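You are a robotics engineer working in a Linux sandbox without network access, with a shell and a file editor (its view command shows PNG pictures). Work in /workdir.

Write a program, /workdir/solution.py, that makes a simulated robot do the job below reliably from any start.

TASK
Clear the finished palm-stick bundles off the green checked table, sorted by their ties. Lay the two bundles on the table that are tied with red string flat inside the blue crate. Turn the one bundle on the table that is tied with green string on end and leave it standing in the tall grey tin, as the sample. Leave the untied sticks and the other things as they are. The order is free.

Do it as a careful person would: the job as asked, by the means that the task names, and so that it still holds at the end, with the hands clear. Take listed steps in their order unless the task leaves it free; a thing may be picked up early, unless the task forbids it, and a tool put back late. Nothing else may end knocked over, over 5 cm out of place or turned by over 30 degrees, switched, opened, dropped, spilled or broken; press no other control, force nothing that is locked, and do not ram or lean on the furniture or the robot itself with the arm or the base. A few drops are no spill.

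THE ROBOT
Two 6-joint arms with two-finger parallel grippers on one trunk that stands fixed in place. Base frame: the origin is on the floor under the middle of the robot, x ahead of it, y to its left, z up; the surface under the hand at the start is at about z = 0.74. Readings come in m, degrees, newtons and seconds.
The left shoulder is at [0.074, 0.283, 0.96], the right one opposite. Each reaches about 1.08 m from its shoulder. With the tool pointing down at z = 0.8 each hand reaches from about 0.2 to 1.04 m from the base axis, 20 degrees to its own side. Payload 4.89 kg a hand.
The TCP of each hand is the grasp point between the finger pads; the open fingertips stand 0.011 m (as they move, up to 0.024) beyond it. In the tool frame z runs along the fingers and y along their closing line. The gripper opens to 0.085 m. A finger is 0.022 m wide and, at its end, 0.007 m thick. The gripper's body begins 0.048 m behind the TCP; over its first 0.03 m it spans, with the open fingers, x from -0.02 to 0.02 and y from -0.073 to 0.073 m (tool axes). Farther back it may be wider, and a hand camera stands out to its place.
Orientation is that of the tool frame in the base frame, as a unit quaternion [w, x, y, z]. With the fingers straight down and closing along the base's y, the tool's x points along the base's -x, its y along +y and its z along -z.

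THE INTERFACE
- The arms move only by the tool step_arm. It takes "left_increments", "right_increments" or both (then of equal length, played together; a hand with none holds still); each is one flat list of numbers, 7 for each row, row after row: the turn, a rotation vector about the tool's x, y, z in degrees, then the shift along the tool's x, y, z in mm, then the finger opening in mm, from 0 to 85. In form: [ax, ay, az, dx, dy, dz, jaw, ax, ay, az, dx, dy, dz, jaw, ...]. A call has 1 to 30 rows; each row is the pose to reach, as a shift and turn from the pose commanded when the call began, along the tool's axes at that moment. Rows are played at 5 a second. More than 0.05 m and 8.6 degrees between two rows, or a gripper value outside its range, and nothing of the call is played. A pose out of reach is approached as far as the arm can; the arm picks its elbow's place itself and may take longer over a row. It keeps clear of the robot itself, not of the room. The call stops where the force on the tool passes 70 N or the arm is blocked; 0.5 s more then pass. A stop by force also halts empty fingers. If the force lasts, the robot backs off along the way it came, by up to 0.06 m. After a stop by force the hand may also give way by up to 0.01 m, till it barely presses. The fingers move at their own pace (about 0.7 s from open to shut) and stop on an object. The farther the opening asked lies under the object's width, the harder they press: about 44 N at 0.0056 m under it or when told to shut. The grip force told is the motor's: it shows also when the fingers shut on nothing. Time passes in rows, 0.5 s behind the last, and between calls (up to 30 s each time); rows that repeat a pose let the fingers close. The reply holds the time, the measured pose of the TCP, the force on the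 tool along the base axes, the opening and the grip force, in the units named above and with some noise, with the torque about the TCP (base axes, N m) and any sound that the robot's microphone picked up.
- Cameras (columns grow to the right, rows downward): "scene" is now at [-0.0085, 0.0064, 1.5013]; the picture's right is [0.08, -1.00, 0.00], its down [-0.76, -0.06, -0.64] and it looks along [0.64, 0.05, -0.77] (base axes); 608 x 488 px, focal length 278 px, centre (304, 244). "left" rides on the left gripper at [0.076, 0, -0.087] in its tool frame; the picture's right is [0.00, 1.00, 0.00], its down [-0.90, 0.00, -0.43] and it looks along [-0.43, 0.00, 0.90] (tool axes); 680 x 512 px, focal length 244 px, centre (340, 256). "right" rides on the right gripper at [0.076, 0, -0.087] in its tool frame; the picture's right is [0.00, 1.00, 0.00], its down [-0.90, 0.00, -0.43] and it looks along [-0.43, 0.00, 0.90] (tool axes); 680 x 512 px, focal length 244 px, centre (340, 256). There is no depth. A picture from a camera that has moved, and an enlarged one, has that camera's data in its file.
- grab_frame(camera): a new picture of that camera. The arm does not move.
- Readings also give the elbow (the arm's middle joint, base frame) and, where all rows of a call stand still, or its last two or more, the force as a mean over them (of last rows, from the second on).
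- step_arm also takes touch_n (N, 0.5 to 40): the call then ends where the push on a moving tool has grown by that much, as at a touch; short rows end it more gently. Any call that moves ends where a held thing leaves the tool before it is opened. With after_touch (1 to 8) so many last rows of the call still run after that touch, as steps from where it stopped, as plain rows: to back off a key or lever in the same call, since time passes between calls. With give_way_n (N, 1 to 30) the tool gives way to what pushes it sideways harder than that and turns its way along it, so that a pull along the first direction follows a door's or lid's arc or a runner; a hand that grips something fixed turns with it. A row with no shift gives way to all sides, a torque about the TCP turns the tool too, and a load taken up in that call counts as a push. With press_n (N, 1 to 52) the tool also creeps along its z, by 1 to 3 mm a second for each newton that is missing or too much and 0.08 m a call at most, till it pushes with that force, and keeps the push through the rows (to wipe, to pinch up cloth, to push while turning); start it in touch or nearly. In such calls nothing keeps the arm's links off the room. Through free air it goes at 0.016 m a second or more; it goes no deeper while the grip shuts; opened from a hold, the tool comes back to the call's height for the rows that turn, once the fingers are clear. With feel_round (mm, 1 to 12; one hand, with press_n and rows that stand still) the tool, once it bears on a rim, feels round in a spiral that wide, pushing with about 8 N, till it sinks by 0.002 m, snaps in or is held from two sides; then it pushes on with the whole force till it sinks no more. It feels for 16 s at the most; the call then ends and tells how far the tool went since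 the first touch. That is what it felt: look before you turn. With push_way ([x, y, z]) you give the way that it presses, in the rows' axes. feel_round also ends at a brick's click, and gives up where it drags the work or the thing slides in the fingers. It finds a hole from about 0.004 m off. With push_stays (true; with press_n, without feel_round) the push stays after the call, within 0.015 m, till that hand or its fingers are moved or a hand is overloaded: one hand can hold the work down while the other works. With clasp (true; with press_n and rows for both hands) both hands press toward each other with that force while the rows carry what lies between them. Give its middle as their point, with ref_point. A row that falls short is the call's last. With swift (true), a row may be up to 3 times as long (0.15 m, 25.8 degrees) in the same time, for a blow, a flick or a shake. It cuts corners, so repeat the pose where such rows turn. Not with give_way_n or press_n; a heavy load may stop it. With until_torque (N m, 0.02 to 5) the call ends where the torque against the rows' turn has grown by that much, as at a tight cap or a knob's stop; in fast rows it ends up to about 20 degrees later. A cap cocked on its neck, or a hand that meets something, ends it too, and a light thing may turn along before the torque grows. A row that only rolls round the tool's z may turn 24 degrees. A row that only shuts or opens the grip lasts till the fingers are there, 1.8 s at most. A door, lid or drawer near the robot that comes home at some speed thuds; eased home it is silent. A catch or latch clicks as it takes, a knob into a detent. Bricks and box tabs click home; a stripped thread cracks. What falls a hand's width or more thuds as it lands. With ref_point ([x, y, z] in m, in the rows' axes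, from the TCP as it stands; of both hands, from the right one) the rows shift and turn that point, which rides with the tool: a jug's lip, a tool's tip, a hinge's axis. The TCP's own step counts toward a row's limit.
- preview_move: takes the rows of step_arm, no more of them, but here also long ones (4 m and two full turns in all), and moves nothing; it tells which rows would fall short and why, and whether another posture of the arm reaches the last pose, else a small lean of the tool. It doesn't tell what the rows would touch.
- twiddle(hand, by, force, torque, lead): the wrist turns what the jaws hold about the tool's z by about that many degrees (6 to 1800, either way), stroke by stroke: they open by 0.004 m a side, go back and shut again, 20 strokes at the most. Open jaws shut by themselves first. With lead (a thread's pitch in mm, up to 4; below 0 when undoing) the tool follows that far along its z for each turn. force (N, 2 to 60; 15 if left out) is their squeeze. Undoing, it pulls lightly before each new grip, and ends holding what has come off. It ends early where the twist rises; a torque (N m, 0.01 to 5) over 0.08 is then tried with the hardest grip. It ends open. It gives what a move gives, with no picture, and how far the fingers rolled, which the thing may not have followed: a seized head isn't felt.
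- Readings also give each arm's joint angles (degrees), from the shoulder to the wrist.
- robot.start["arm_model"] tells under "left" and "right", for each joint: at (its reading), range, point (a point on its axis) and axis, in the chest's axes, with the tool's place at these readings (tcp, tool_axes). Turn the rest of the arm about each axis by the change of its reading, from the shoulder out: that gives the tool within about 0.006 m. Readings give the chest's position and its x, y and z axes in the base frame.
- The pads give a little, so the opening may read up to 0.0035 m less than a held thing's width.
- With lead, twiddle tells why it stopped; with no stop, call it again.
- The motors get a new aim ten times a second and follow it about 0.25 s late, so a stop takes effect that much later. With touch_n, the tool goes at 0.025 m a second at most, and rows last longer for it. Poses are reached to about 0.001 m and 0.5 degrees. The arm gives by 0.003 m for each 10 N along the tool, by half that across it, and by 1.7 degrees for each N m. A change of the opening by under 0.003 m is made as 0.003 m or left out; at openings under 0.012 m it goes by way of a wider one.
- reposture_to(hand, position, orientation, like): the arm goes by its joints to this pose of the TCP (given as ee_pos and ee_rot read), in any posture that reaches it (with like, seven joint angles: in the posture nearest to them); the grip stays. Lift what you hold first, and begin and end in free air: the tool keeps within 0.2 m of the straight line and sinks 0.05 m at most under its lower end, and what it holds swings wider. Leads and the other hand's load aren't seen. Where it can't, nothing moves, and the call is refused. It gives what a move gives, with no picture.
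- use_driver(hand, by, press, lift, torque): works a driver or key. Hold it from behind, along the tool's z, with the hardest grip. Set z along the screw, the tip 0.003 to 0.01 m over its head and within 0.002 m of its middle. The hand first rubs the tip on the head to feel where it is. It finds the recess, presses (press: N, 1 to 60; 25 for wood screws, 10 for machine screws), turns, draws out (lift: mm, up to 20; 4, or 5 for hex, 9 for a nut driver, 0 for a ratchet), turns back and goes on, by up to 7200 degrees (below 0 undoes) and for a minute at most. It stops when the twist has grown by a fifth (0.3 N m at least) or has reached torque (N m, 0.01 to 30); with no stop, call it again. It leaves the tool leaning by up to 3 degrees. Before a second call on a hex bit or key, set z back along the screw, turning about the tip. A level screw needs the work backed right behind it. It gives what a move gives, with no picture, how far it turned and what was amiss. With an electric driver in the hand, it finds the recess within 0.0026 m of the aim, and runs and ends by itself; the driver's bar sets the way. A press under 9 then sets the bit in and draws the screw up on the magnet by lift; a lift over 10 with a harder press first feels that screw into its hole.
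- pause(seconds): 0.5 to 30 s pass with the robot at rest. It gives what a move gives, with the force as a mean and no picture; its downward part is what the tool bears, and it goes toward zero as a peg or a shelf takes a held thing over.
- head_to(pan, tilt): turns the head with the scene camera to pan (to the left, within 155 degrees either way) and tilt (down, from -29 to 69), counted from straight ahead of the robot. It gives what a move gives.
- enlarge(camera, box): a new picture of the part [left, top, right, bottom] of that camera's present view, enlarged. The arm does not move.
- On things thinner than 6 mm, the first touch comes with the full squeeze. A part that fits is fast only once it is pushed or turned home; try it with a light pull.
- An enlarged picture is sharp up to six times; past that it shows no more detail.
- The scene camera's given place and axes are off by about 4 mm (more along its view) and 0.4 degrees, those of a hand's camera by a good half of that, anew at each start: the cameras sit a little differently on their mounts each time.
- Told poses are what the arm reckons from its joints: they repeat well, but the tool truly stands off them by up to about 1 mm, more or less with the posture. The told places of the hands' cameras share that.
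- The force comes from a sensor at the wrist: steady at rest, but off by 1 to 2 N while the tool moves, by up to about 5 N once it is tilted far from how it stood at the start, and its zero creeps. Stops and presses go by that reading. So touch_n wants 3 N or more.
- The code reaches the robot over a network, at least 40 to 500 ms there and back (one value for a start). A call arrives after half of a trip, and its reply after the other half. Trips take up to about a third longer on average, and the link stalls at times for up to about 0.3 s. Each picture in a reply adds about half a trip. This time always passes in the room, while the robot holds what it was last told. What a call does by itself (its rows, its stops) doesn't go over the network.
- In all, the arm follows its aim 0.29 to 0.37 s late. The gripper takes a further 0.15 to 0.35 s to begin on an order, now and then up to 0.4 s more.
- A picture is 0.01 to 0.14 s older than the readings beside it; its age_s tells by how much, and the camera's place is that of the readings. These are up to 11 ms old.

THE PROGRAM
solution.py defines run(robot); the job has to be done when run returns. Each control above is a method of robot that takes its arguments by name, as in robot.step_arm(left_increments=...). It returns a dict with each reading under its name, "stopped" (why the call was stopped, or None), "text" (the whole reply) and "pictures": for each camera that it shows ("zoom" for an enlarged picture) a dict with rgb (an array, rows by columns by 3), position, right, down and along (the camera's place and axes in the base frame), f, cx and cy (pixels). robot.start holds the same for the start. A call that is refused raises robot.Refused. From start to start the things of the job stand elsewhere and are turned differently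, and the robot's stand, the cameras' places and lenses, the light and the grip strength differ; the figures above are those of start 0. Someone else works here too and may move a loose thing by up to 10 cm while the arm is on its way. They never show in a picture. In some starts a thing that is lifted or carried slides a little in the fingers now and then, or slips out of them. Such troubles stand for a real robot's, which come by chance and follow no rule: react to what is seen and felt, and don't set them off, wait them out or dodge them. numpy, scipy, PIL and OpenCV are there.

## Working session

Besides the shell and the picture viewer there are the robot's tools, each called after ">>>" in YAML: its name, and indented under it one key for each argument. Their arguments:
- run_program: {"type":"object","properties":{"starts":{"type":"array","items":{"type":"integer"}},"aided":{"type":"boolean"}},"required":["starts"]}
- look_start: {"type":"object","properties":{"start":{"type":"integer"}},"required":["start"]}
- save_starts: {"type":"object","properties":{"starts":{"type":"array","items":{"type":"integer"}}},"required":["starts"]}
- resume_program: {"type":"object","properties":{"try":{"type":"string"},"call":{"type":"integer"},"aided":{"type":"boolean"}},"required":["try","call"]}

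Start 0 reads:
t: 0.0
left_ee_pos: [0.4567, 0.3255, 1.2251]
left_ee_rot: [0.0, -0.001, 1.0, 0.0]
left_ft_force: [0.0, 0.0, 0.0]
left_wrist_torque: [0.0, 0.0, 0.0]
left_opening: 0.0853
left_gripper_force: 0.0
left_joint angles: [-5.8, -13.0, 0.0, 89.3, 76.3, 90.0, -5.7]
left_elbow: [-0.0341, 0.403, 1.374]
right_ee_pos: [0.4669, -0.0842, 1.183]
right_ee_rot: [0.001, 0.0, 1.0, 0.0]
right_ft_force: [0.0, 0.0, 0.0]
right_wrist_torque: [0.0, 0.0, 0.0]
right_opening: 0.0853
right_gripper_force: 0.1
right_joint angles: [24.8, 2.7, 0.0, 81.4, 84.2, 90.0, 24.8]
right_elbow: [0.0751, -0.4051, 1.385]
chest position: [0.0, 0.0001, 0.96]
chest axes: [[1.0, 0.0, 0.0], [0.0, 1.0, 0.0], [0.0, 0.0, 1.0]]
head pan, tilt: [4.7, 50.0]
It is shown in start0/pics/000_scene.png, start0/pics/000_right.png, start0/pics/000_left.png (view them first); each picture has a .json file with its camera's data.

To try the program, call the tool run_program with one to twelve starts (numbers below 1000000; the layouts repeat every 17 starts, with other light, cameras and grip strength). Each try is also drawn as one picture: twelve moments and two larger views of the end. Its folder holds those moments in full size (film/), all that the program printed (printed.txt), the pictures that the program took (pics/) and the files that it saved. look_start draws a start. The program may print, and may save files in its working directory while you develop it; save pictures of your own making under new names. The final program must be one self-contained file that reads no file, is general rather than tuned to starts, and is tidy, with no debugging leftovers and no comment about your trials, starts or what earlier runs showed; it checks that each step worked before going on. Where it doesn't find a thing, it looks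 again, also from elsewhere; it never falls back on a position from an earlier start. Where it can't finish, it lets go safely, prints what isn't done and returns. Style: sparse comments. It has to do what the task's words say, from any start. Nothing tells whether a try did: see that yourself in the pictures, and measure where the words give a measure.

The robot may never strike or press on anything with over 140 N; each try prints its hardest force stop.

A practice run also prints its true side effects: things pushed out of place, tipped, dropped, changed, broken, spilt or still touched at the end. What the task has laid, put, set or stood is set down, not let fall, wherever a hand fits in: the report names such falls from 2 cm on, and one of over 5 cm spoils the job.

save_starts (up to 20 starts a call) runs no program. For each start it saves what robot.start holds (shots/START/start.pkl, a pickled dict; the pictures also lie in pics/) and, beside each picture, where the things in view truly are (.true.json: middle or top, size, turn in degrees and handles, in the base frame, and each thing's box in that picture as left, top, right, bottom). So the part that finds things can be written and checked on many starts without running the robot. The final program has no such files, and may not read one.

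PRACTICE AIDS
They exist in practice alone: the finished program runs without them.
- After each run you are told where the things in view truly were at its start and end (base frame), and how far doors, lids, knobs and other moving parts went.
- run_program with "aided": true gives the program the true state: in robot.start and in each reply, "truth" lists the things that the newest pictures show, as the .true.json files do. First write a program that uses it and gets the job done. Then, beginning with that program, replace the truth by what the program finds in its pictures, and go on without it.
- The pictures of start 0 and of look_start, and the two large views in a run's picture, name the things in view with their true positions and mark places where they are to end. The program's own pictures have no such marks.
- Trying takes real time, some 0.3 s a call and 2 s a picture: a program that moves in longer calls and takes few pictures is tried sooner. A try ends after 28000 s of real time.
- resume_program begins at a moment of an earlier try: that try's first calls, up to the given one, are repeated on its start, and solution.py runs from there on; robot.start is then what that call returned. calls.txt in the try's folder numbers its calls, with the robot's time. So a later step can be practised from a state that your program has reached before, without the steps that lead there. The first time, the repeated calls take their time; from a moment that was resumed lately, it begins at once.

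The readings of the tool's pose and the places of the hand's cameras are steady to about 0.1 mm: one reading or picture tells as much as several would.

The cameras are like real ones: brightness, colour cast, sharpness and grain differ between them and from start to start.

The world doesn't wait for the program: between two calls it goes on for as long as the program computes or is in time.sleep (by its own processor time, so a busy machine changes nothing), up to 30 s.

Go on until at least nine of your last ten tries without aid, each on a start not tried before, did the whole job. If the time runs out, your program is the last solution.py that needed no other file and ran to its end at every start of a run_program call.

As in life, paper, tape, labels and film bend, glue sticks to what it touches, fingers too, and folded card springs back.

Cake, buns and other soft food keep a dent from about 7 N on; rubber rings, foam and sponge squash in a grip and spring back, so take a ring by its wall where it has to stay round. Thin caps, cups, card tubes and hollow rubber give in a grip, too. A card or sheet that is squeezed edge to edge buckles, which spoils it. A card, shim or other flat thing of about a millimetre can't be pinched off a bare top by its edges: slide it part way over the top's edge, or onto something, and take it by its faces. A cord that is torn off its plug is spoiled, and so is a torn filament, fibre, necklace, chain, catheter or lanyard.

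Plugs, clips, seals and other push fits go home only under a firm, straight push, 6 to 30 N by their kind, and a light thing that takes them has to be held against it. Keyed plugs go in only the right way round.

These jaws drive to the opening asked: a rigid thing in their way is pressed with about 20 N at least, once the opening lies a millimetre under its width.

```bash
cd /workdir; ls -laR . | head -50; cat start0/pics/*.json; nproc; python3 -V
```

```text
.:
total 16
drwxr-xr-x  4 agent agent 4096 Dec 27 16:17 .
drwxr-xr-x 22 root  root  4096 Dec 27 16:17 ..
drwxr-xr-x  2 agent agent 4096 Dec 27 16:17 pics
drwxr-xr-x  3 agent agent 4096 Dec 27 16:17 start0

./pics:
total 8
drwxr-xr-x 2 agent agent 4096 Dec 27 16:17 .
drwxr-xr-x 4 agent agent 4096 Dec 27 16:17 ..

./start0:
total 12
drwxr-xr-x 3 agent agent 4096 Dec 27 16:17 .
drwxr-xr-x 4 agent agent 4096 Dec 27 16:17 ..
drwxr-xr-x 2 agent agent 4096 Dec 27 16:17 pics

./start0/pics:
total 1400
drwxr-xr-x 2 agent agent   4096 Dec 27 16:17 .
drwxr-xr-x 3 agent agent   4096 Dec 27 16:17 ..
-rw-r--r-- 1 agent agent    193 Jan  1  1970 000_left.json
-rw-r--r-- 1 agent agent 442154 Jan  1  1970 000_left.png
-rw-r--r-- 1 agent agent    194 Jan  1  1970 000_right.json
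-rw-r--r-- 1 agent agent 521252 Jan  1  1970 000_right.png
-rw-r--r-- 1 agent agent    197 Jan  1  1970 000_scene.json
-rw-r--r-- 1 agent agent 443647 Jan  1  1970 000_scene.png
{"position": [0.3816, 0.325, 1.3119], "right": [-0.0016, 1.0, 0.0021], "down": [0.9031, 0.0005, 0.4296], "along": [0.4296, 0.0025, -0.9031], "f": 244.1, "cx": 340.0, "cy": 256.0, "age_s": 0.03}{"position": [0.3907, -0.0835, 1.2698], "right": [-0.001, 1.0, 0.0018], "down": [0.9023, 0.0002, 0.4312], "along": [0.4312, 0.002, -0.9023], "f": 244.1, "cx": 340.0, "cy": 256.0, "age_s": 0.048}{"position": [-0.0085, 0.0064, 1.5013], "right": [0.0824, -0.9966, 0.0], "down": [-0.763, -0.0631, -0.6434], "along": [0.6412, 0.053, -0.7656], "f": 277.7, "cx": 304.0, "cy": 244.0, "age_s": 0.033}2
Python 3.13.15
```

View /workdir/start0/pics/000_scene.png

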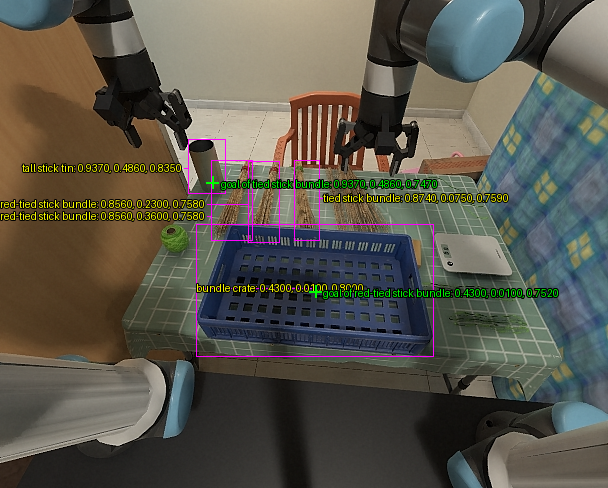

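View /workdir/start0/pics/000_right.png

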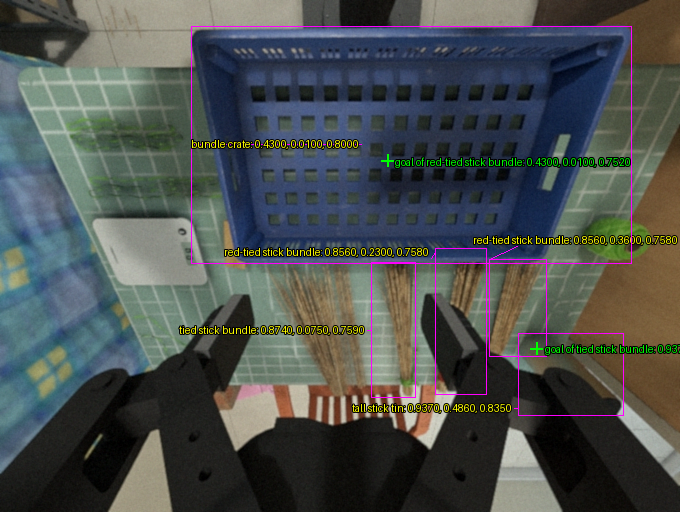

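View /workdir/start0/pics/000_left.png

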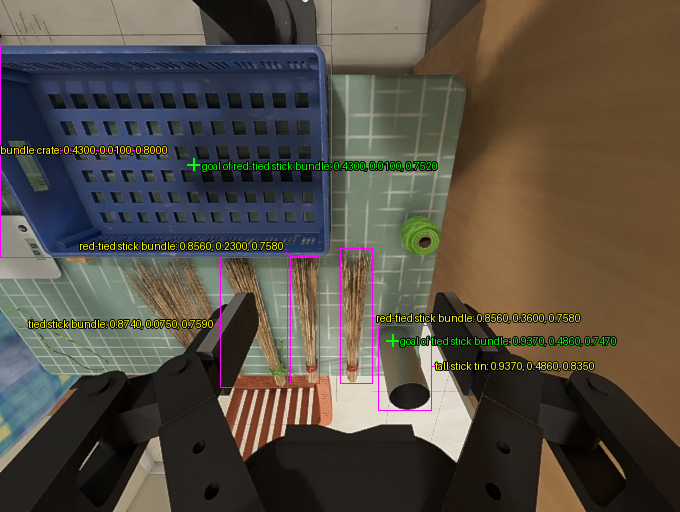

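>>> save_starts:
  starts: [0,1,2,3,4,5,6,7,8,9,10,11,12,13,14,15,16]

```text
shots/0: start.pkl, pics/000_scene.true.json, pics/000_right.true.json, pics/000_left.true.json
shots/1: start.pkl, pics/000_scene.true.json, pics/000_right.true.json, pics/000_left.true.json
shots/2: start.pkl, pics/000_scene.true.json, pics/000_right.true.json, pics/000_left.true.json
shots/3: start.pkl, pics/000_scene.true.json, pics/000_right.true.json, pics/000_left.true.json
shots/4: start.pkl, pics/000_scene.true.json, pics/000_right.true.json, pics/000_left.true.json
shots/5: start.pkl, pics/000_scene.true.json, pics/000_right.true.json, pics/000_left.true.json
shots/6: start.pkl, pics/000_scene.true.json, pics/000_right.true.json, pics/000_left.true.json
shots/7: start.pkl, pics/000_scene.true.json, pics/000_right.true.json, pics/000_left.true.json
shots/8: start.pkl, pics/000_scene.true.json, pics/000_right.true.json, pics/000_left.true.json
shots/9: start.pkl, pics/000_scene.true.json, pics/000_right.true.json, pics/000_left.true.json
shots/10: start.pkl, pics/000_scene.true.json, pics/000_right.true.json, pics/000_left.true.json
shots/11: start.pkl, pics/000_scene.true.json, pics/000_right.true.json, pics/000_left.true.json
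shots/12: start.pkl, pics/000_scene.true.json, pics/000_right.true.json, pics/000_left.true.json
shots/13: start.pkl, pics/000_scene.true.json, pics/000_right.true.json, pics/000_left.true.json
shots/14: start.pkl, pics/000_scene.true.json, pics/000_right.true.json, pics/000_left.true.json
shots/15: start.pkl, pics/000_scene.true.json, pics/000_right.true.json, pics/000_left.true.json
shots/16: start.pkl, pics/000_scene.true.json, pics/000_right.true.json, pics/000_left.true.json
```

>>> look_start:
  start: 1

```text
t: 0.0
left_ee_pos: [0.4809, 0.3862, 1.1573]
left_ee_rot: [0.001, 0.0, 1.0, 0.0]
left_ft_force: [0.0, 0.0, 0.0]
left_wrist_torque: [0.0, 0.0, 0.0]
left_opening: 0.0853
left_gripper_force: 0.0
left_joint angles: [-13.9, -12.4, 0.0, 98.9, 86.6, 90.0, -13.9]
left_elbow: [-0.027, 0.3911, 1.3749]
right_ee_pos: [0.3802, -0.0767, 1.247]
right_ee_rot: [-0.001, 0.0, 1.0, -0.001]
right_ft_force: [0.0, 0.0, 0.0]
right_wrist_torque: [0.0, 0.0, 0.0]
right_opening: 0.0853
right_gripper_force: 0.2
right_joint angles: [30.4, -3.7, 0.0, 78.1, 74.3, 90.0, 30.4]
right_elbow: [0.033, -0.4281, 1.384]
chest position: [-0.0001, -0.0002, 0.9601]
chest axes: [[1.0, 0.0, 0.0], [0.0, 1.0, 0.0], [0.0, 0.0, 1.0]]
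head pan, tilt: [10.8, 50.7]
pictures: runs/002_start1/pics/000_scene.png, runs/002_start1/pics/000_right.png, runs/002_start1/pics/000_left.png
```

```bash
cd /workdir; cat shots/0/pics/000_scene.true.json; echo; cat shots/0/pics/000_left.true.json; python3 -c "
import pickle
s=pickle.load(open('shots/0/start.pkl','rb'))
for k,v in s.items():
    if k=='pictures':
        for c,p in v.items(): print(c,{a:(b if a!='rgb' else b.shape) for a,b in p.items()})
    else: print(k,':',v)
"
```

```text
{"time_s": 0.0, "things": [{"name": "red-tied stick bundle", "centre": [0.856, 0.23, 0.758], "size": [0.084, 0.483, 0.036], "yaw": 90.0, "tilt": 0, "foot_top_z": [0.74, 0.776], "box": [248, 161, 279, 242]}, {"name": "crate", "top": [0.43, 0.01, 0.752], "size": [0.542, 0.302], "yaw": 90.0}, {"name": "red-tied stick bundle", "centre": [0.856, 0.36, 0.758], "size": [0.084, 0.483, 0.036], "yaw": 90.0, "tilt": 0, "foot_top_z": [0.74, 0.776], "box": [211, 160, 252, 240]}, {"name": "tied stick bundle", "centre": [0.874, 0.075, 0.759], "size": [0.11, 0.483, 0.038], "yaw": 99.0, "tilt": 0, "foot_top_z": [0.74, 0.778], "box": [294, 160, 319, 240]}, {"name": "tall stick tin", "centre": [0.937, 0.486, 0.835], "size": [0.1, 0.1, 0.19], "yaw": -107.0, "tilt": 0, "foot_top_z": [0.74, 0.93], "box": [188, 139, 225, 193]}, {"name": "bundle crate", "centre": [0.43, 0.01, 0.8], "size": [0.58, 0.34, 0.12], "yaw": 90.0, "tilt": 0, "foot_top_z": [0.74, 0.86], "handles": [[0.43, -0.275, 0.845], [0.43, 0.295, 0.845]], "box": [196, 224, 433, 356]}]}
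{"time_s": 0.0, "things": [{"name": "red-tied stick bundle", "centre": [0.856, 0.23, 0.758], "size": [0.084, 0.483, 0.036], "yaw": 90.0, "tilt": 0, "foot_top_z": [0.74, 0.776], "box": [290, 256, 319, 383]}, {"name": "crate", "top": [0.43, 0.01, 0.752], "size": [0.542, 0.302], "yaw": 90.0}, {"name": "red-tied stick bundle", "centre": [0.856, 0.36, 0.758], "size": [0.084, 0.483, 0.036], "yaw": 90.0, "tilt": 0, "foot_top_z": [0.74, 0.776], "box": [340, 248, 372, 383]}, {"name": "tied stick bundle", "centre": [0.874, 0.075, 0.759], "size": [0.11, 0.483, 0.038], "yaw": 99.0, "tilt": 0, "foot_top_z": [0.74, 0.778], "box": [220, 257, 287, 387]}, {"name": "tall stick tin", "centre": [0.937, 0.486, 0.835], "size": [0.1, 0.1, 0.19], "yaw": -107.0, "tilt": 0, "foot_top_z": [0.74, 0.93], "box": [378, 325, 431, 410]}, {"name": "bundle crate", "centre": [0.43, 0.01, 0.8], "size": [0.58, 0.34, 0.12], "yaw": 90.0, "tilt": 0, "foot_top_z": [0.74, 0.86], "handles": [[0.43, -0.275, 0.845], [0.43, 0.295, 0.845]], "box": [0, 45, 331, 257]}]}stopped : None
text : t: 0.0
left_ee_pos: [0.4567, 0.3255, 1.2251]
left_ee_rot: [0.0, -0.001, 1.0, 0.0]
left_ft_force: [0.0, 0.0, 0.0]
left_wrist_torque: [0.0, 0.0, 0.0]
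left_opening: 0.0853
left_gripper_force: 0.0
left_joint angles: [-5.8, -13.0, 0.0, 89.3, 76.3, 90.0, -5.7]
left_elbow: [-0.0341, 0.403, 1.374]
right_ee_pos: [0.4669, -0.0842, 1.183]
right_ee_rot: [0.001, 0.0, 1.0, 0.0]
right_ft_force: [0.0, 0.0, 0.0]
right_wrist_torque: [0.0, 0.0, 0.0]
right_opening: 0.0853
right_gripper_force: 0.1
right_joint angles: [24.8, 2.7, 0.0, 81.4, 84.2, 90.0, 24.8]
right_elbow: [0.0751, -0.4051, 1.385]
chest position: [0.0, 0.0001, 0.96]
chest axes: [[1.0, 0.0, 0.0], [0.0, 1.0, 0.0], [0.0, 0.0, 1.0]]
head pan, tilt: [4.7, 50.0]
t : 0.0
left_ee_pos : [0.4567, 0.3255, 1.2251]
left_ee_rot : [0.0, -0.001, 1.0, 0.0]
left_ft_force : [0.0, 0.0, 0.0]
left_wrist_torque : [0.0, 0.0, 0.0]
left_opening : 0.0853
left_gripper_force : 0.0
left_joint angles : [-5.8, -13.0, 0.0, 89.3, 76.3, 90.0, -5.7]
left_elbow : [-0.0341, 0.403, 1.374]
right_ee_pos : [0.4669, -0.0842, 1.183]
right_ee_rot : [0.001, 0.0, 1.0, 0.0]
right_ft_force : [0.0, 0.0, 0.0]
right_wrist_torque : [0.0, 0.0, 0.0]
right_opening : 0.0853
right_gripper_force : 0.1
right_joint angles : [24.8, 2.7, 0.0, 81.4, 84.2, 90.0, 24.8]
right_elbow : [0.0751, -0.4051, 1.385]
chest position : [0.0, 0.0001, 0.96]
chest axes : [[1.0, 0.0, 0.0], [0.0, 1.0, 0.0], [0.0, 0.0, 1.0]]
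head pan, tilt : [4.7, 50.0]
scene {'position': array([-0.0085,  0.0064,  1.5013]), 'right': array([ 0.0824, -0.9966,  0.    ]), 'down': array([-0.763 , -0.0631, -0.6434]), 'along': array([ 0.6412,  0.053 , -0.7656]), 'f': 277.7, 'cx': 304.0, 'cy': 244.0, 'age_s': 0.033, 'rgb': (488, 608, 3)}
right {'position': array([ 0.3907, -0.0835,  1.2698]), 'right': array([-0.001 ,  1.    ,  0.0018]), 'down': array([9.023e-01, 2.000e-04, 4.312e-01]), 'along': array([ 0.4312,  0.002 , -0.9023]), 'f': 244.1, 'cx': 340.0, 'cy': 256.0, 'age_s': 0.048, 'rgb': (512, 680, 3)}
left {'position': array([0.3816, 0.325 , 1.3119]), 'right': array([-0.0016,  1.    ,  0.0021]), 'down': array([9.031e-01, 5.000e-04, 4.296e-01]), 'along': array([ 0.4296,  0.0025, -0.9031]), 'f': 244.1, 'cx': 340.0, 'cy': 256.0, 'age_s': 0.03, 'rgb': (512, 680, 3)}
arm_model : {'left': {'at': [-5.77, -13.0, 0.0, 89.29, 76.29, 90.01, -5.71], 'range': [[-170.0, 170.0], [-95.0, 112.0], [0.0, 0.0], [2.0, 164.0], [-66.0, 273.0], [-170.0, 170.0], [-175.0, 175.0]], 'point': [[0.06, 0.42, 0.0], [0.0739, 0.2827, 0.0], [0.0739, 0.2827, 0.0], [-0.0344, 0.4034, 0.4141], [0.3445, 0.4417, 0.507], [0.3572, 0.3153, 0.507], [0.4567, 0.3254, 0.407]], 'axis': [[0.0, 0.0, -1.0], [-0.1005, 0.9949, 0.0], [0.0, 0.0, 0.0], [-0.1005, 0.9949, 0.0], [0.1005, -0.9949, 0.0], [0.9949, 0.1005, 0.0001], [-0.0001, -0.0002, 1.0]], 'slides': [False, False, False, False, False, False, False], 'tcp': [0.4567, 0.3254, 0.265], 'tool_axes': [[-1.0, -0.0011, -0.0001], [-0.0011, 1.0, 0.0002], [0.0001, 0.0002, -1.0]]}, 'right': {'at': [24.85, 2.7, 0.0, 81.38, 84.17, 90.04, 24.81], 'range': [[-170.0, 170.0], [-95.0, 112.0], [0.0, 0.0], [2.0, 164.0], [-66.0, 273.0], [-170.0, 170.0], [-175.0, 175.0]], 'point': [[0.06, -0.42, 0.0], [0.002, -0.2948, 0.0], [0.002,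 -0.2948, 0.0], [0.0752, -0.4052, 0.4245], [0.4291, -0.2414, 0.465], [0.3757, -0.1261, 0.465], [0.4666, -0.0841, 0.3651]], 'axis': [[0.0, 0.0, 1.0], [-0.4202, 0.9074, 0.0], [0.0, 0.0, 0.0], [-0.4202, 0.9074, 0.0], [0.4202, -0.9074, 0.0], [-0.9074, -0.4202, -0.0016], [0.0017, 0.0001, -1.0]], 'slides': [False, False, False, False, False, False, False], 'tcp': [0.4668, -0.0841, 0.2231], 'tool_axes': [[-1.0, -0.0006, -0.0017], [-0.0006, 1.0, 0.0001], [0.0017, 0.0001, -1.0]]}}
```

```bash
cd /workdir; mkdir -p dev; cat > dev/mont.py <<'E'
import sys
from PIL import Image, ImageDraw
def mont(files,cols,out,scale=1,crop=None,labels=None):
    ims=[Image.open(f).convert('RGB') if isinstance(f,str) else f for f in files]
    if crop: ims=[i.crop(crop) for i in ims]
    ims=[i.resize((int(i.width*scale),int(i.height*scale)),Image.LANCZOS) for i in ims]
    w=max(i.width for i in ims);h=max(i.height for i in ims)
    rows=(len(ims)+cols-1)//cols
    M=Image.new('RGB',(w*cols,h*rows))
    for k,i in enumerate(ims):
        M.paste(i,(k%cols*w,k//cols*h))
        ImageDraw.Draw(M).text((k%cols*w+3,k//cols*h+3),str(labels[k] if labels else k),fill=(255,255,0))
    M.save(out)
E
python3 -c "
import sys; sys.path.insert(0,'dev')
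from mont import *
mont([f'shots/{i}/pics/000_scene.png' for i in range(9)],3,'dev/m1.png',1.1,(40,60,600,420))
mont([f'shots/{i}/pics/000_scene.png' for i in range(9,17)],3,'dev/m2.png',1.1,(40,60,600,420),list(range(9,17)))
"
```

```text
(no output)
```

View /workdir/dev/m1.png

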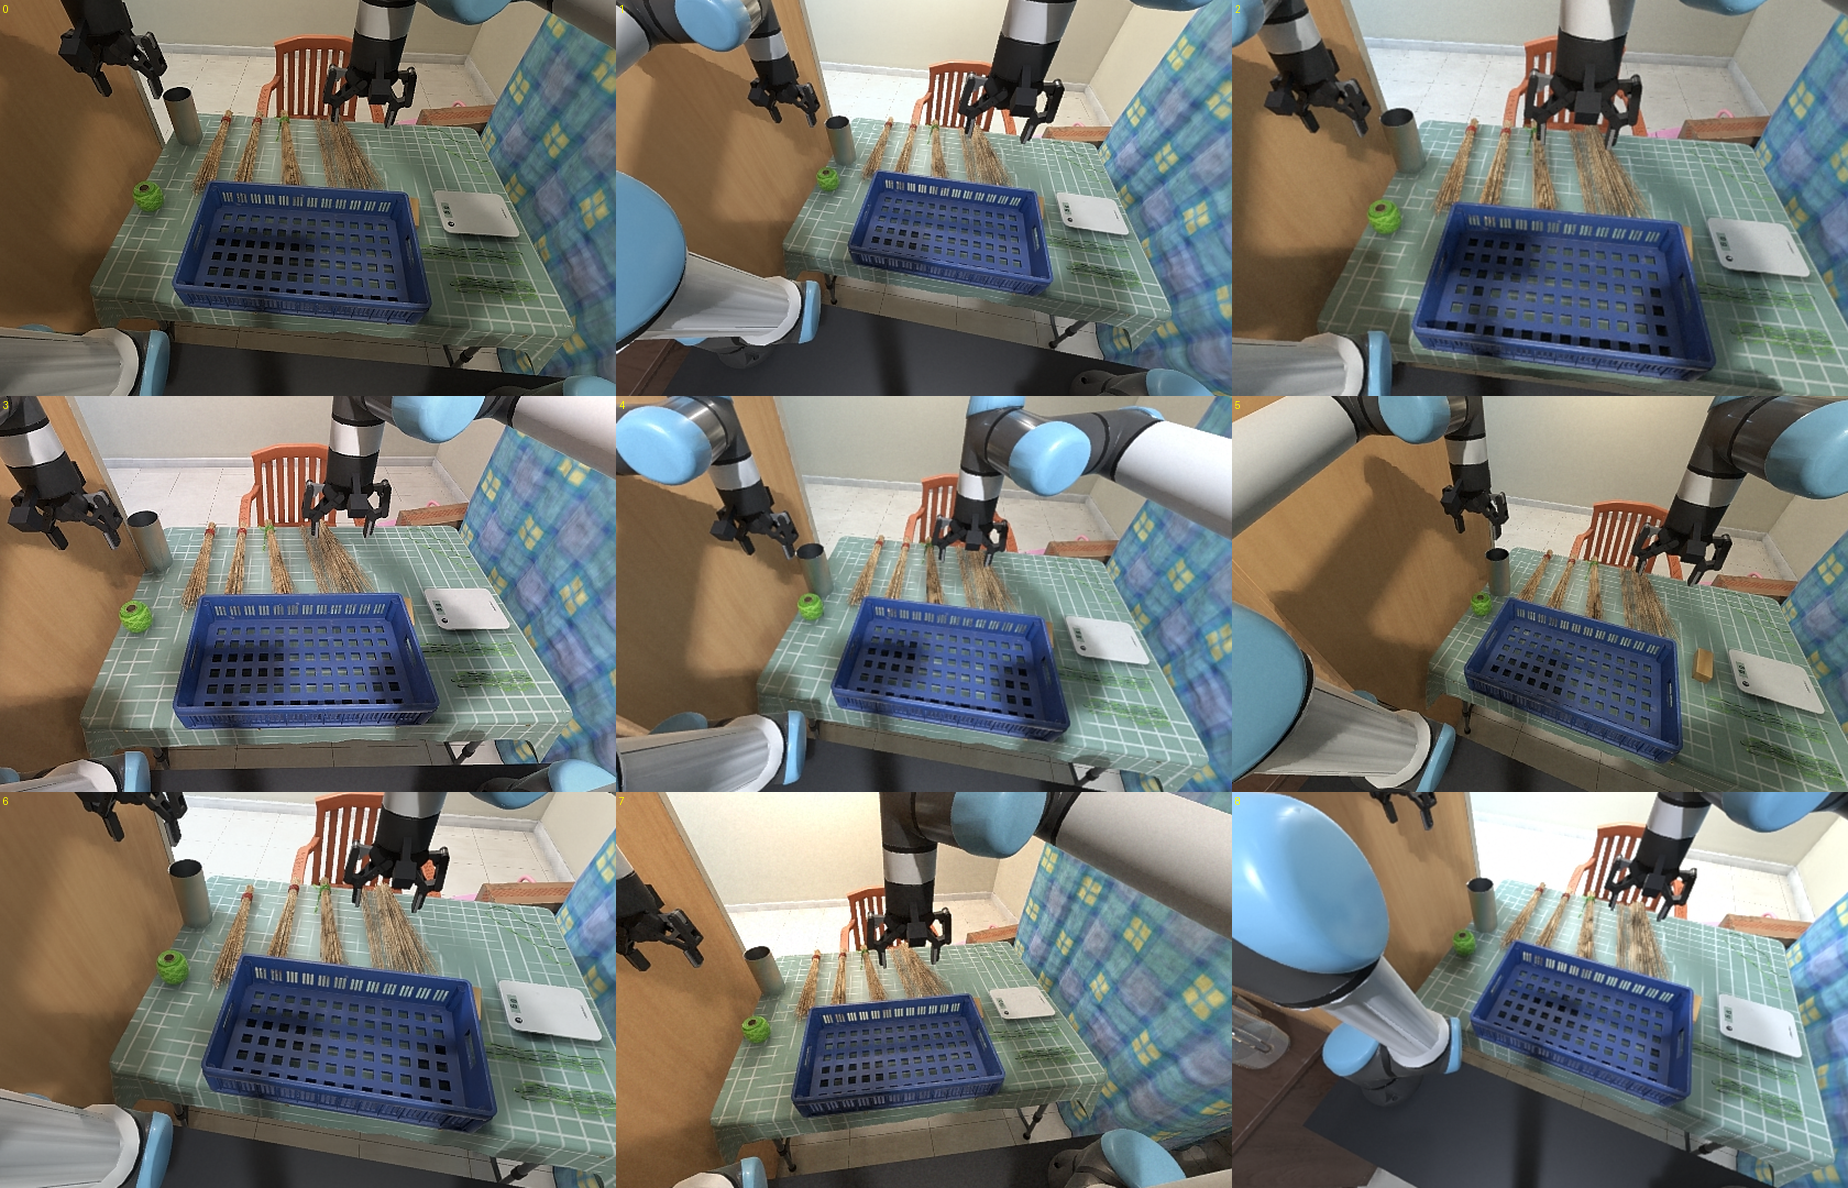

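View /workdir/dev/m2.png

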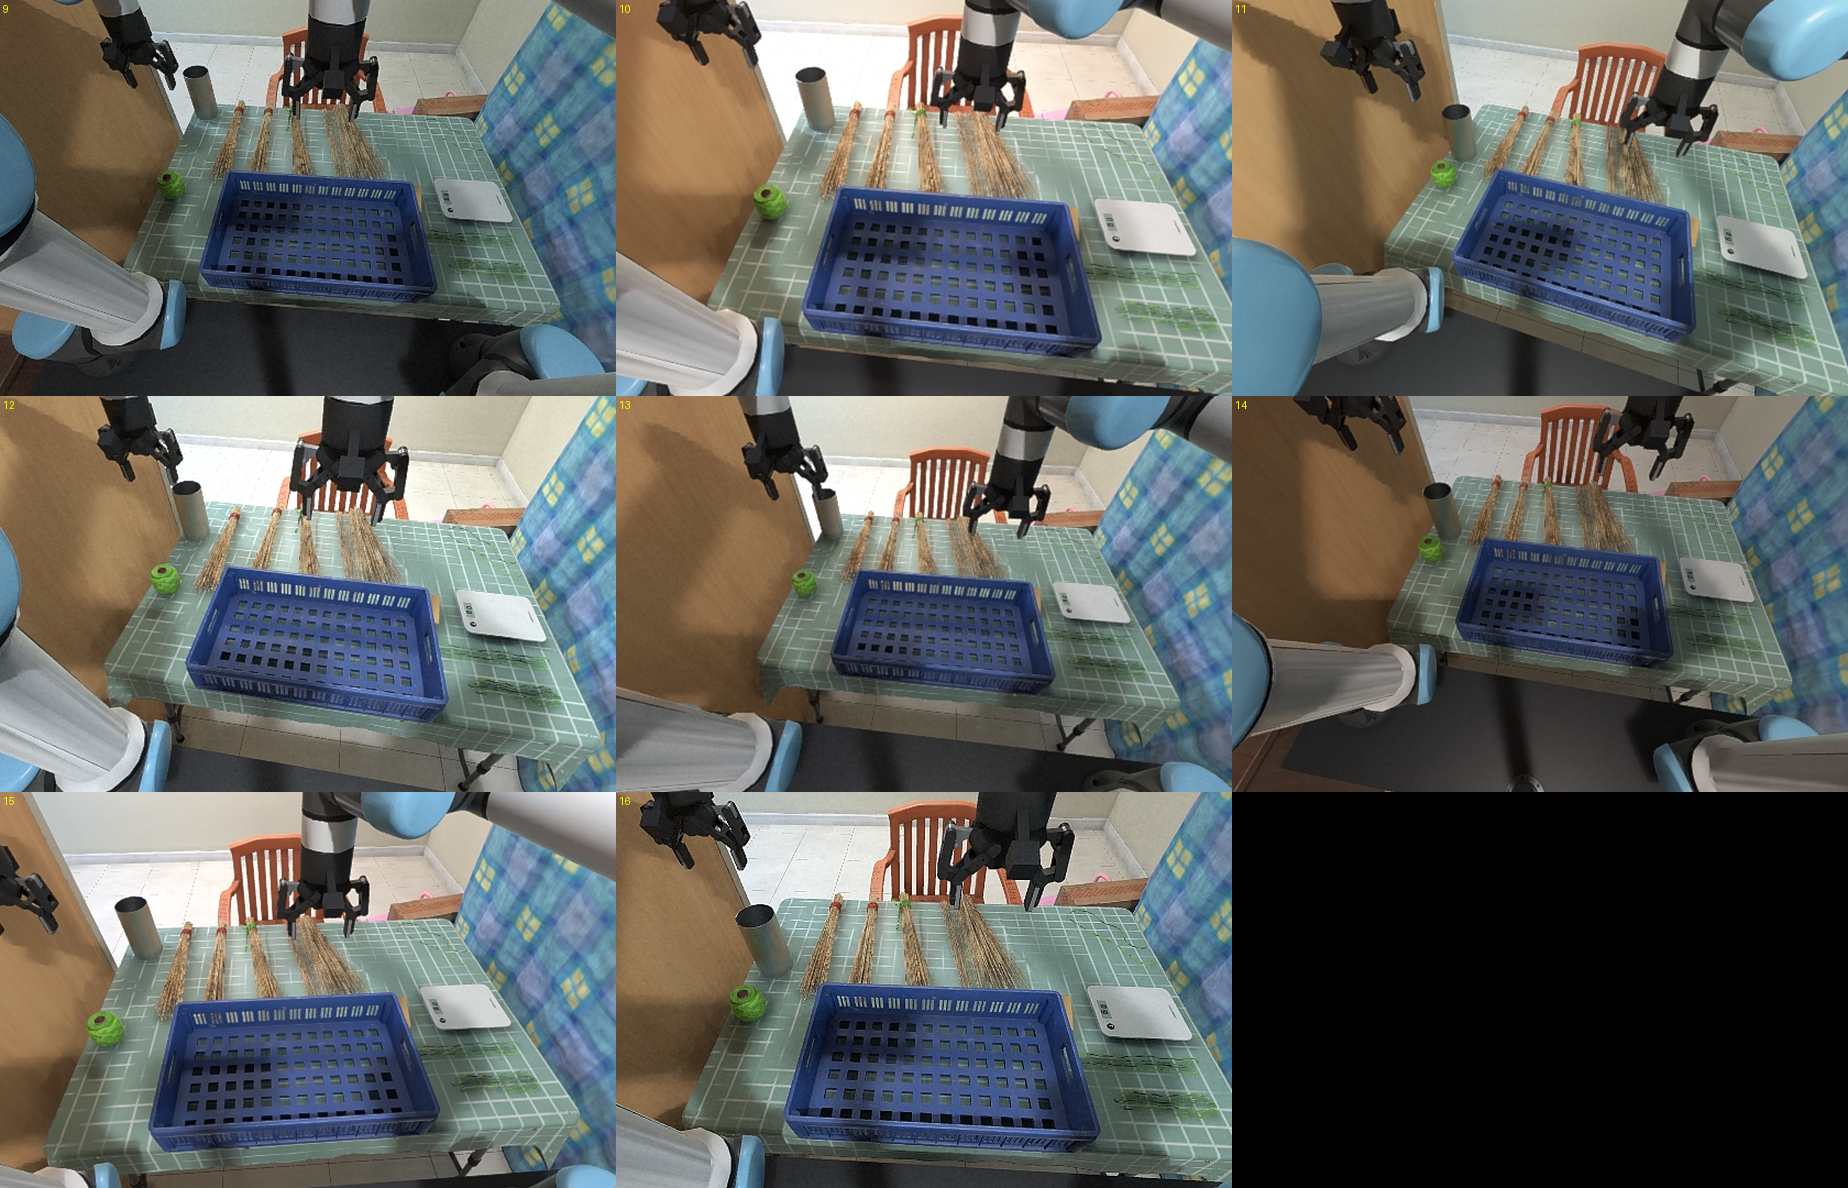

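```bash
cd /workdir; python3 -c "
import json,pickle
for i in range(17):
    T={}
    for c in ['scene','left','right']:
        for t in json.load(open(f'shots/{i}/pics/000_{c}.true.json'))['things']:
            if 'centre' in t: T[(t['name'],tuple(t['centre']))]=t
    s=pickle.load(open(f'shots/{i}/start.pkl','rb'))
    print(i,'L',s['left_ee_pos'],'R',s['right_ee_pos'],'f',s['pictures']['scene']['f'],s['pictures']['left']['f'])
    print('    ',' | '.join(f\"{t['name'][:3]} {t['centre']} {t['yaw']}\" for k,t in sorted(T.items())))
print({(t['name'],tuple(t['size'])) for t in T.values()})
"
```

```text
0 L [0.4567, 0.3255, 1.2251] R [0.4669, -0.0842, 1.183] f 277.7 244.1
     bun [0.43, 0.01, 0.8] 90.0 | red [0.856, 0.23, 0.758] 90.0 | red [0.856, 0.36, 0.758] 90.0 | tal [0.937, 0.486, 0.835] -107.0 | tie [0.874, 0.075, 0.759] 99.0
1 L [0.4809, 0.3862, 1.1573] R [0.3802, -0.0767, 1.247] f 227.2 244.1
     gre [0.635, 0.455, 0.78] 90.0 | red [0.906, 0.18, 0.758] 90.0 | red [0.906, 0.31, 0.758] 90.0 | tal [0.816, 0.451, 0.835] -23.0 | tie [0.924, 0.025, 0.759] 99.0
2 L [0.4572, 0.3972, 1.1445] R [0.3874, -0.0259, 1.2142] f 299.3 244.1
     bun [0.38, -0.04, 0.8] 90.0 | gre [0.535, 0.455, 0.78] 90.0 | red [0.806, 0.18, 0.758] 90.0 | red [0.806, 0.31, 0.758] 90.0 | tal [0.798, 0.477, 0.836] 72.0 | tie [0.824, 0.025, 0.759] 99.0
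3 L [0.4373, 0.3512, 1.1701] R [0.4638, -0.1017, 1.1699] f 280.4 244.1
     bun [0.43, -0.04, 0.8] 90.0 | gre [0.585, 0.455, 0.78] 90.0 | red [0.856, 0.18, 0.758] 90.0 | red [0.856, 0.31, 0.758] 90.0 | tal [0.878, 0.475, 0.836] -102.0 | tie [0.874, 0.025, 0.759] 99.0
4 L [0.4156, 0.3759, 1.1587] R [0.4724, -0.0405, 1.147] f 245.1 244.1
     bun [0.43, -0.04, 0.8] 90.0 | gre [0.585, 0.455, 0.78] 90.0 | red [0.856, 0.18, 0.758] 90.0 | red [0.856, 0.31, 0.758] 90.0 | tal [0.718, 0.475, 0.836] 98.0 | tie [0.874, 0.025, 0.759] 99.0
5 L [0.463, 0.3162, 1.2211] R [0.4654, -0.0923, 1.2033] f 231.5 244.1
     red [0.906, 0.18, 0.758] 90.0 | red [0.906, 0.31, 0.758] 90.0 | tal [0.788, 0.444, 0.835] -161.0 | tie [0.924, 0.026, 0.759] 99.0
6 L [0.4601, 0.32, 1.238] R [0.47, -0.0628, 1.153] f 312.5 244.1
     bun [0.43, -0.04, 0.8] 90.0 | red [0.784, 0.324, 0.758] 93.0 | red [0.856, 0.18, 0.758] 90.0 | tal [0.847, 0.478, 0.836] 8.0 | tie [0.874, 0.025, 0.759] 99.0
7 L [0.4207, 0.3703, 1.2309] R [0.3826, -0.0645, 1.2268] f 233.1 244.1
     red [0.906, 0.18, 0.758] 90.0 | red [0.906, 0.31, 0.758] 90.0 | tal [0.902, 0.473, 0.836] 16.0 | tie [0.924, 0.025, 0.759] 99.0
8 L [0.4845, 0.4896, 1.2414] R [0.4734, -0.0258, 1.1587] f 238.7 244.1
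     bun [0.43, 0.01, 0.8] 90.0 | red [0.856, 0.23, 0.758] 90.0 | red [0.856, 0.36, 0.758] 90.0 | tal [0.748, 0.497, 0.835] 59.0 | tie [0.874, 0.075, 0.759] 99.0
9 L [0.5534, 0.3766, 1.1423] R [0.387, -0.0222, 1.2083] f 245.7 244.1
     bun [0.38, -0.04, 0.8] 90.0 | gre [0.535, 0.455, 0.78] 90.0 | red [0.806, 0.18, 0.758] 90.0 | red [0.806, 0.31, 0.758] 90.0 | tal [0.985, 0.457, 0.835] 112.0 | tie [0.824, 0.025, 0.759] 99.0
10 L [0.5302, 0.3933, 1.2029] R [0.4712, -0.0497, 1.1426] f 303.2 244.1
     bun [0.38, -0.04, 0.8] 90.0 | gre [0.535, 0.455, 0.78] 90.0 | red [0.806, 0.18, 0.758] 90.0 | red [0.806, 0.31, 0.758] 90.0 | tal [0.947, 0.425, 0.835] 93.0 | tie [0.824, 0.025, 0.759] 99.0
11 L [0.3874, 0.4046, 1.2201] R [0.4663, -0.0878, 1.1519] f 262.2 244.1
     bun [0.43, 0.01, 0.8] 90.0 | red [0.856, 0.23, 0.758] 90.0 | red [0.856, 0.36, 0.758] 90.0 | tal [0.748, 0.507, 0.835] -31.0 | tie [0.874, 0.075, 0.759] 99.0
12 L [0.5557, 0.3818, 1.1756] R [0.3883, -0.0049, 1.2409] f 289.9 244.1
     gre [0.635, 0.505, 0.78] 90.0 | red [0.849, 0.389, 0.758] 91.0 | red [0.906, 0.23, 0.758] 90.0 | tal [0.93, 0.513, 0.836] -174.0 | tie [0.924, 0.075, 0.759] 99.0
13 L [0.4806, 0.2883, 1.2182] R [0.4588, -0.1215, 1.1779] f 249.0 244.1
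     bun [0.48, -0.04, 0.8] 90.0 | red [0.906, 0.18, 0.758] 90.0 | red [0.906, 0.31, 0.758] 90.0 | tal [0.998, 0.46, 0.835] -141.0 | tie [0.924, 0.025, 0.759] 99.0
14 L [0.4267, 0.3642, 1.239] R [0.4613, -0.1066, 1.2128] f 234.3 244.1
     bun [0.43, -0.04, 0.8] 90.0 | red [0.856, 0.18, 0.758] 90.0 | red [0.856, 0.31, 0.758] 90.0 | tal [0.723, 0.437, 0.835] 41.0 | tie [0.874, 0.026, 0.759] 99.0
15 L [0.5129, 0.4269, 1.1615] R [0.4659, -0.0899, 1.1648] f 305.4 244.1
     bun [0.43, -0.04, 0.8] 90.0 | gre [0.585, 0.455, 0.78] 90.0 | red [0.856, 0.18, 0.758] 90.0 | red [0.856, 0.31, 0.758] 90.0 | tal [0.967, 0.436, 0.835] 168.0 | tie [0.874, 0.025, 0.759] 99.0
16 L [0.5273, 0.3622, 1.188] R [0.3786, -0.087, 1.2298] f 315.8 244.1
     gre [0.535, 0.455, 0.78] 90.0 | red [0.806, 0.18, 0.758] 90.0 | red [0.806, 0.31, 0.758] 90.0 | tal [0.71, 0.443, 0.835] -73.0 | tie [0.824, 0.025, 0.759] 99.0
{('red-tied stick bundle', (0.084, 0.483, 0.036)), ('tall stick tin', (0.1, 0.1, 0.19)), ('green raffia roll', (0.083, 0.083, 0.081)), ('tied stick bundle', (0.11, 0.483, 0.038))}
```

```bash
cd /workdir; cat > dev/base.py <<'E'
import numpy as np, pickle
from scipy.spatial.transform import Rotation as Rot

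def unit(v):
    v=np.asarray(v,float); return v/np.linalg.norm(v)
def frame(z,y):
    z=unit(z); y=unit(np.asarray(y,float)-z*np.dot(y,z)); return np.column_stack([np.cross(y,z),y,z])
class Arm:
    def __init__(s,robot,side):
        s.robot=robot; s.side=side; s.r=robot.start; s.jaw=85
    @property
    def p(s): return np.array(s.r[s.side+'_ee_pos'])
    @property
    def R(s):
        w,x,y,z=s.r[s.side+'_ee_rot']; return Rot.from_quat([x,y,z,w]).as_matrix()
    def move(s,p=None,R=None,jaw=None,step=0.04,turn=7,hold=0,**kw):
        p0,R0=s.p,s.R
        p=p0 if p is None else np.asarray(p,float); R=R0 if R is None else R
        if jaw is not None: s.jaw=jaw
        rv=Rot.from_matrix(R0.T@R).as_rotvec(degrees=True); d=R0.T@(p-p0)*1000
        n=max(1,int(np.ceil(max(np.linalg.norm(d)/1000/step,np.linalg.norm(rv)/turn))))
        if n+hold>30:
            s.move((p0+p)/2,R0@Rot.from_rotvec(rv/2,degrees=True).as_matrix(),step=step,turn=turn,**kw)
            return s.move(p,R,step=step,turn=turn,hold=hold,**kw)
        rows=[[*(rv*min(1,k/n)),*(d*min(1,k/n)),s.jaw] for k in range(1,n+hold+1)]
        s.r=s.robot.step_arm(**{s.side+'_increments':[float(x) for r in rows for x in r]},**kw)
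        print(s.side,'to',p.round(3),'at',s.p,'stop',s.r['stopped'],'q',s.r[s.side+'_joint angles'],'F',s.r[s.side+'_ft_force'],'T',s.r[s.side+'_wrist_torque'],'op',s.r[s.side+'_opening'],s.r[s.side+'_gripper_force'],list(s.r.get('pictures',{})))
        return s.r
E
cat dev/base.py > solution.py; cat >> solution.py <<'E'
def run(robot):
    L=Arm(robot,'left'); R=Arm(robot,'right')
    D=frame([0,0,-1],[0,1,0])
    r=R.move([0.35,-0.45,1.2],D); print(r['text'])
    L.move([0.35,0.5,1.3],D)
    r=robot.head_to(pan=15,tilt=40); print(r['text'], list(r['pictures']))
    r=robot.enlarge(camera='scene',box=[200,150,440,340]); print(r['text'],{k:(v if k!='rgb' else v.shape) for k,v in r['pictures']['zoom'].items()})
    r=robot.head_to(pan=60,tilt=25)
    robot.grab_frame(camera='scene')
    L.move([0.8,0.22,1.1],D)
    robot.grab_frame(camera='left')
    L.move([0.85,0.15,0.95],D)
    r=robot.grab_frame(camera='left'); print(r['text'])
    r=robot.enlarge(camera='left',box=[200,250,400,400])
    r=robot.head_to(pan=15,tilt=40)
    r=robot.enlarge(camera='scene',box=[270,150,400,300])
    R.move([0.7,-0.2,1.0],frame([0.2,1,-0.3],[-1,0,0]))
    robot.grab_frame(camera='right')
E
```

```text
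(no output)
```

>>> run_program:
  starts: [0]
  aided: true

```text
start 0: the program ran to its end; ended at 24 s after 15 calls; force stops 0; side effects: none; picture: runs/003_start0/film.png
truly, at the start (base frame, m): red-tied stick bundle middle [0.856, 0.23, 0.758], turned 90.0 degrees; crate top [0.43, 0.01, 0.752], turned 90.0 degrees; red-tied stick bundle middle [0.856, 0.36, 0.758], turned 90.0 degrees; tied stick bundle middle [0.874, 0.075, 0.759], turned 99.0 degrees; tall stick tin middle [0.937, 0.486, 0.835], turned -107.0 degrees; bundle crate middle [0.43, 0.01, 0.8], turned 90.0 degrees
truly, at the end (base frame, m): red-tied stick bundle middle [0.856, 0.23, 0.758], turned 90.0 degrees; crate top [0.43, 0.01, 0.752], turned 90.0 degrees; red-tied stick bundle middle [0.856, 0.36, 0.758], turned 90.0 degrees; tied stick bundle middle [0.874, 0.075, 0.759], turned 99.0 degrees; tall stick tin middle [0.937, 0.486, 0.835], turned -107.0 degrees; raffia tail middle [0.982, 0.137, 0.748]; wooden knocking block middle [0.6, -0.315, 0.76], turned 170.0 degrees; palm stick middle [0.875, -0.037, 0.742], turned 98.0 degrees; palm stick middle [0.877, -0.045, 0.745], turned 99.0 degrees; palm stick middle [0.862, -0.045, 0.742], turned 98.0 degrees; palm stick middle [0.867, -0.053, 0.745], turned 100.0 degrees; palm stick middle [0.886, -0.048, 0.742], turned 98.0 degrees; palm stick middle [0.897, -0.054, 0.745], turned 99.0 degrees; palm stick middle [0.895, -0.052, 0.742], turned 98.0 degrees; palm stick middle [0.874, -0.06, 0.742], turned 98.0 degrees; palm stick middle [0.873, -0.065, 0.745], turned 100.0 degrees
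t: 2.9
left_ee_pos: [0.4568, 0.3254, 1.2251]
left_ee_rot: [0.0, -0.001, 1.0, 0.0]
left_ft_force: [0.2, 0.0, 0.1]
left_wrist_torque: [0.0, 0.04, 0.0]
left_opening: 0.0853
left_gripper_force: 0.0
left_joint angles: [-5.8, -13.0, 0.0, 89.3, 76.3, 90.0, -5.7]
left_elbow: [-0.0341, 0.403, 1.374]
right_ee_pos: [0.3497, -0.4494, 1.1999]
right_ee_rot: [0.002, -0.001, 1.0, 0.002]
right_ft_force: [-0.7, 1.0, -0.5]
right_wrist_torque: [-0.14, -0.1, 0.01]
right_opening: 0.0853
right_gripper_force: 0.0
right_joint angles: [-33.4, -30.6, 0.0, 103.4, 72.8, 89.8, -33.4]
right_elbow: [-0.117, -0.2952, 1.3259]
right joints allow a turn about the tool's z of: [200.0, -140.0]
chest position: [0.0, 0.0001, 0.96]
chest axes: [[1.0, -0.0001, 0.0], [0.0001, 1.0, 0.0], [0.0, 0.0, 1.0]]
head pan, tilt: [4.7, 50.0]
left to [0.35 0.5  1.3 ] at [0.3503 0.4996 1.2998] stop None q [-42.0, -23.9, 0.0, 84.3, 60.5, 89.8, -41.9] F [0.3, 0.7, -0.2] T [-0.08, 0.04, 0.0] op 0.0853 0.0 []
t: 6.6
left_ee_pos: [0.3503, 0.4997, 1.2998]
left_ee_rot: [0.0, -0.001, 1.0, 0.0]
left_ft_force: [0.5, 0.7, 0.0]
left_wrist_torque: [-0.08, 0.06, 0.0]
left_opening: 0.0853
left_gripper_force: 0.0
left_joint angles: [-41.8, -23.8, 0.0, 84.3, 60.5, 90.0, -41.7]
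left_elbow: [-0.0631, 0.2999, 1.3489]
right_ee_pos: [0.3498, -0.4497, 1.2]
right_ee_rot: [0.001, 0.0, 1.0, 0.0]
right_ft_force: [-0.2, 0.7, -0.5]
right_wrist_torque: [-0.11, -0.03, 0.0]
right_opening: 0.0853
right_gripper_force: 0.1
right_joint angles: [-33.2, -30.5, 0.0, 103.3, 72.9, 90.0, -33.3]
right_elbow: [-0.1169, -0.296, 1.3259]
chest position: [0.0, 0.0001, 0.96]
chest axes: [[1.0, 0.0, 0.0], [0.0, 1.0, 0.0], [0.0, 0.0, 1.0]]
head pan, tilt: [15.0, 40.1] []
2.53 times; it has an f, cx and cy of its own {'position': array([-0.0031,  0.0224,  1.5155]), 'right': array([ 0.2598, -0.9657,  0.    ]), 'down': array([-0.6214, -0.1672, -0.7655]), 'along': array([ 0.7392,  0.1988, -0.6435]), 'f': 703.5, 'cx': 263.5, 'cy': 241.5, 'age_s': 0.025, 'rgb': (488, 608, 3)}
left to [0.8  0.22 1.1 ] at [0.7981 0.2193 1.0974] stop None q [5.1, 38.5, 0.0, 44.7, 83.0, 90.1, 5.2] F [0.1, 0.1, 0.0] T [-0.03, 0.01, 0.01] op 0.0853 0.1 []
left to [0.85 0.15 0.95] at [0.8497 0.1497 0.9505] stop None q [9.7, 51.7, 0.0, 42.7, 94.2, 90.1, 9.3] F [0.1, -0.4, -0.1] T [0.05, 0.0, 0.01] op 0.0853 0.0 []
taken
right to [ 0.7 -0.2  1. ] at [ 0.6996 -0.2016  0.9979] stop None q [-13.9, 26.0, 0.0, 105.5, 122.8, 16.8, -101.8] F [-1.0, -1.3, 0.1] T [0.03, -0.12, -0.13] op 0.0853 0.1 []
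```

```bash
cd /workdir; ls runs/003_start0 runs/003_start0/pics runs/003_start0/film; cat runs/003_start0/calls.txt | cut -c1-150; python3 -c "
import sys,glob; sys.path.insert(0,'dev')
from mont import *
f=sorted(glob.glob('runs/003_start0/pics/*.png'))[3:]
print(f)
mont(f,3,'dev/m1.png',1,None,[x[-14:] for x in f])
"
```

```text
runs/003_start0:
calls.txt
film
film.png
pics
printed.txt
solution.py

runs/003_start0/film:
00_0s.png
01_0s.png
02_5s.png
03_5s.png
04_9s.png
05_9s.png
06_16s.png
07_16s.png
08_23s.png
09_23s.png
10_24s.png
11_24s.png

runs/003_start0/pics:
000_left.json
000_left.png
000_right.json
000_right.png
000_scene.json
000_scene.png
005_zoom.json
005_zoom.png
007_scene.json
007_scene.png
009_left.json
009_left.png
012_left.json
012_left.png
013_zoom.json
013_zoom.png
015_zoom.json
015_zoom.png
018_right.json
018_right.png
1 2.9 s step_arm
2 5.2 s step_arm
3 6.6 s head_to
4 6.9 s enlarge
5 8.9 s head_to
6 9.3 s grab_frame
7 13.5 s step_arm
8 13.9 s grab_frame
9 16.0 s step_arm
10 16.3 s grab_frame
11 16.8 s enlarge
12 18.7 s head_to
13 19.1 s enlarge
14 23.4 s step_arm
15 23.8 s grab_frame
['runs/003_start0/pics/005_zoom.png', 'runs/003_start0/pics/007_scene.png', 'runs/003_start0/pics/009_left.png', 'runs/003_start0/pics/012_left.png', 'runs/003_start0/pics/013_zoom.png', 'runs/003_start0/pics/015_zoom.png', 'runs/003_start0/pics/018_right.png']
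```

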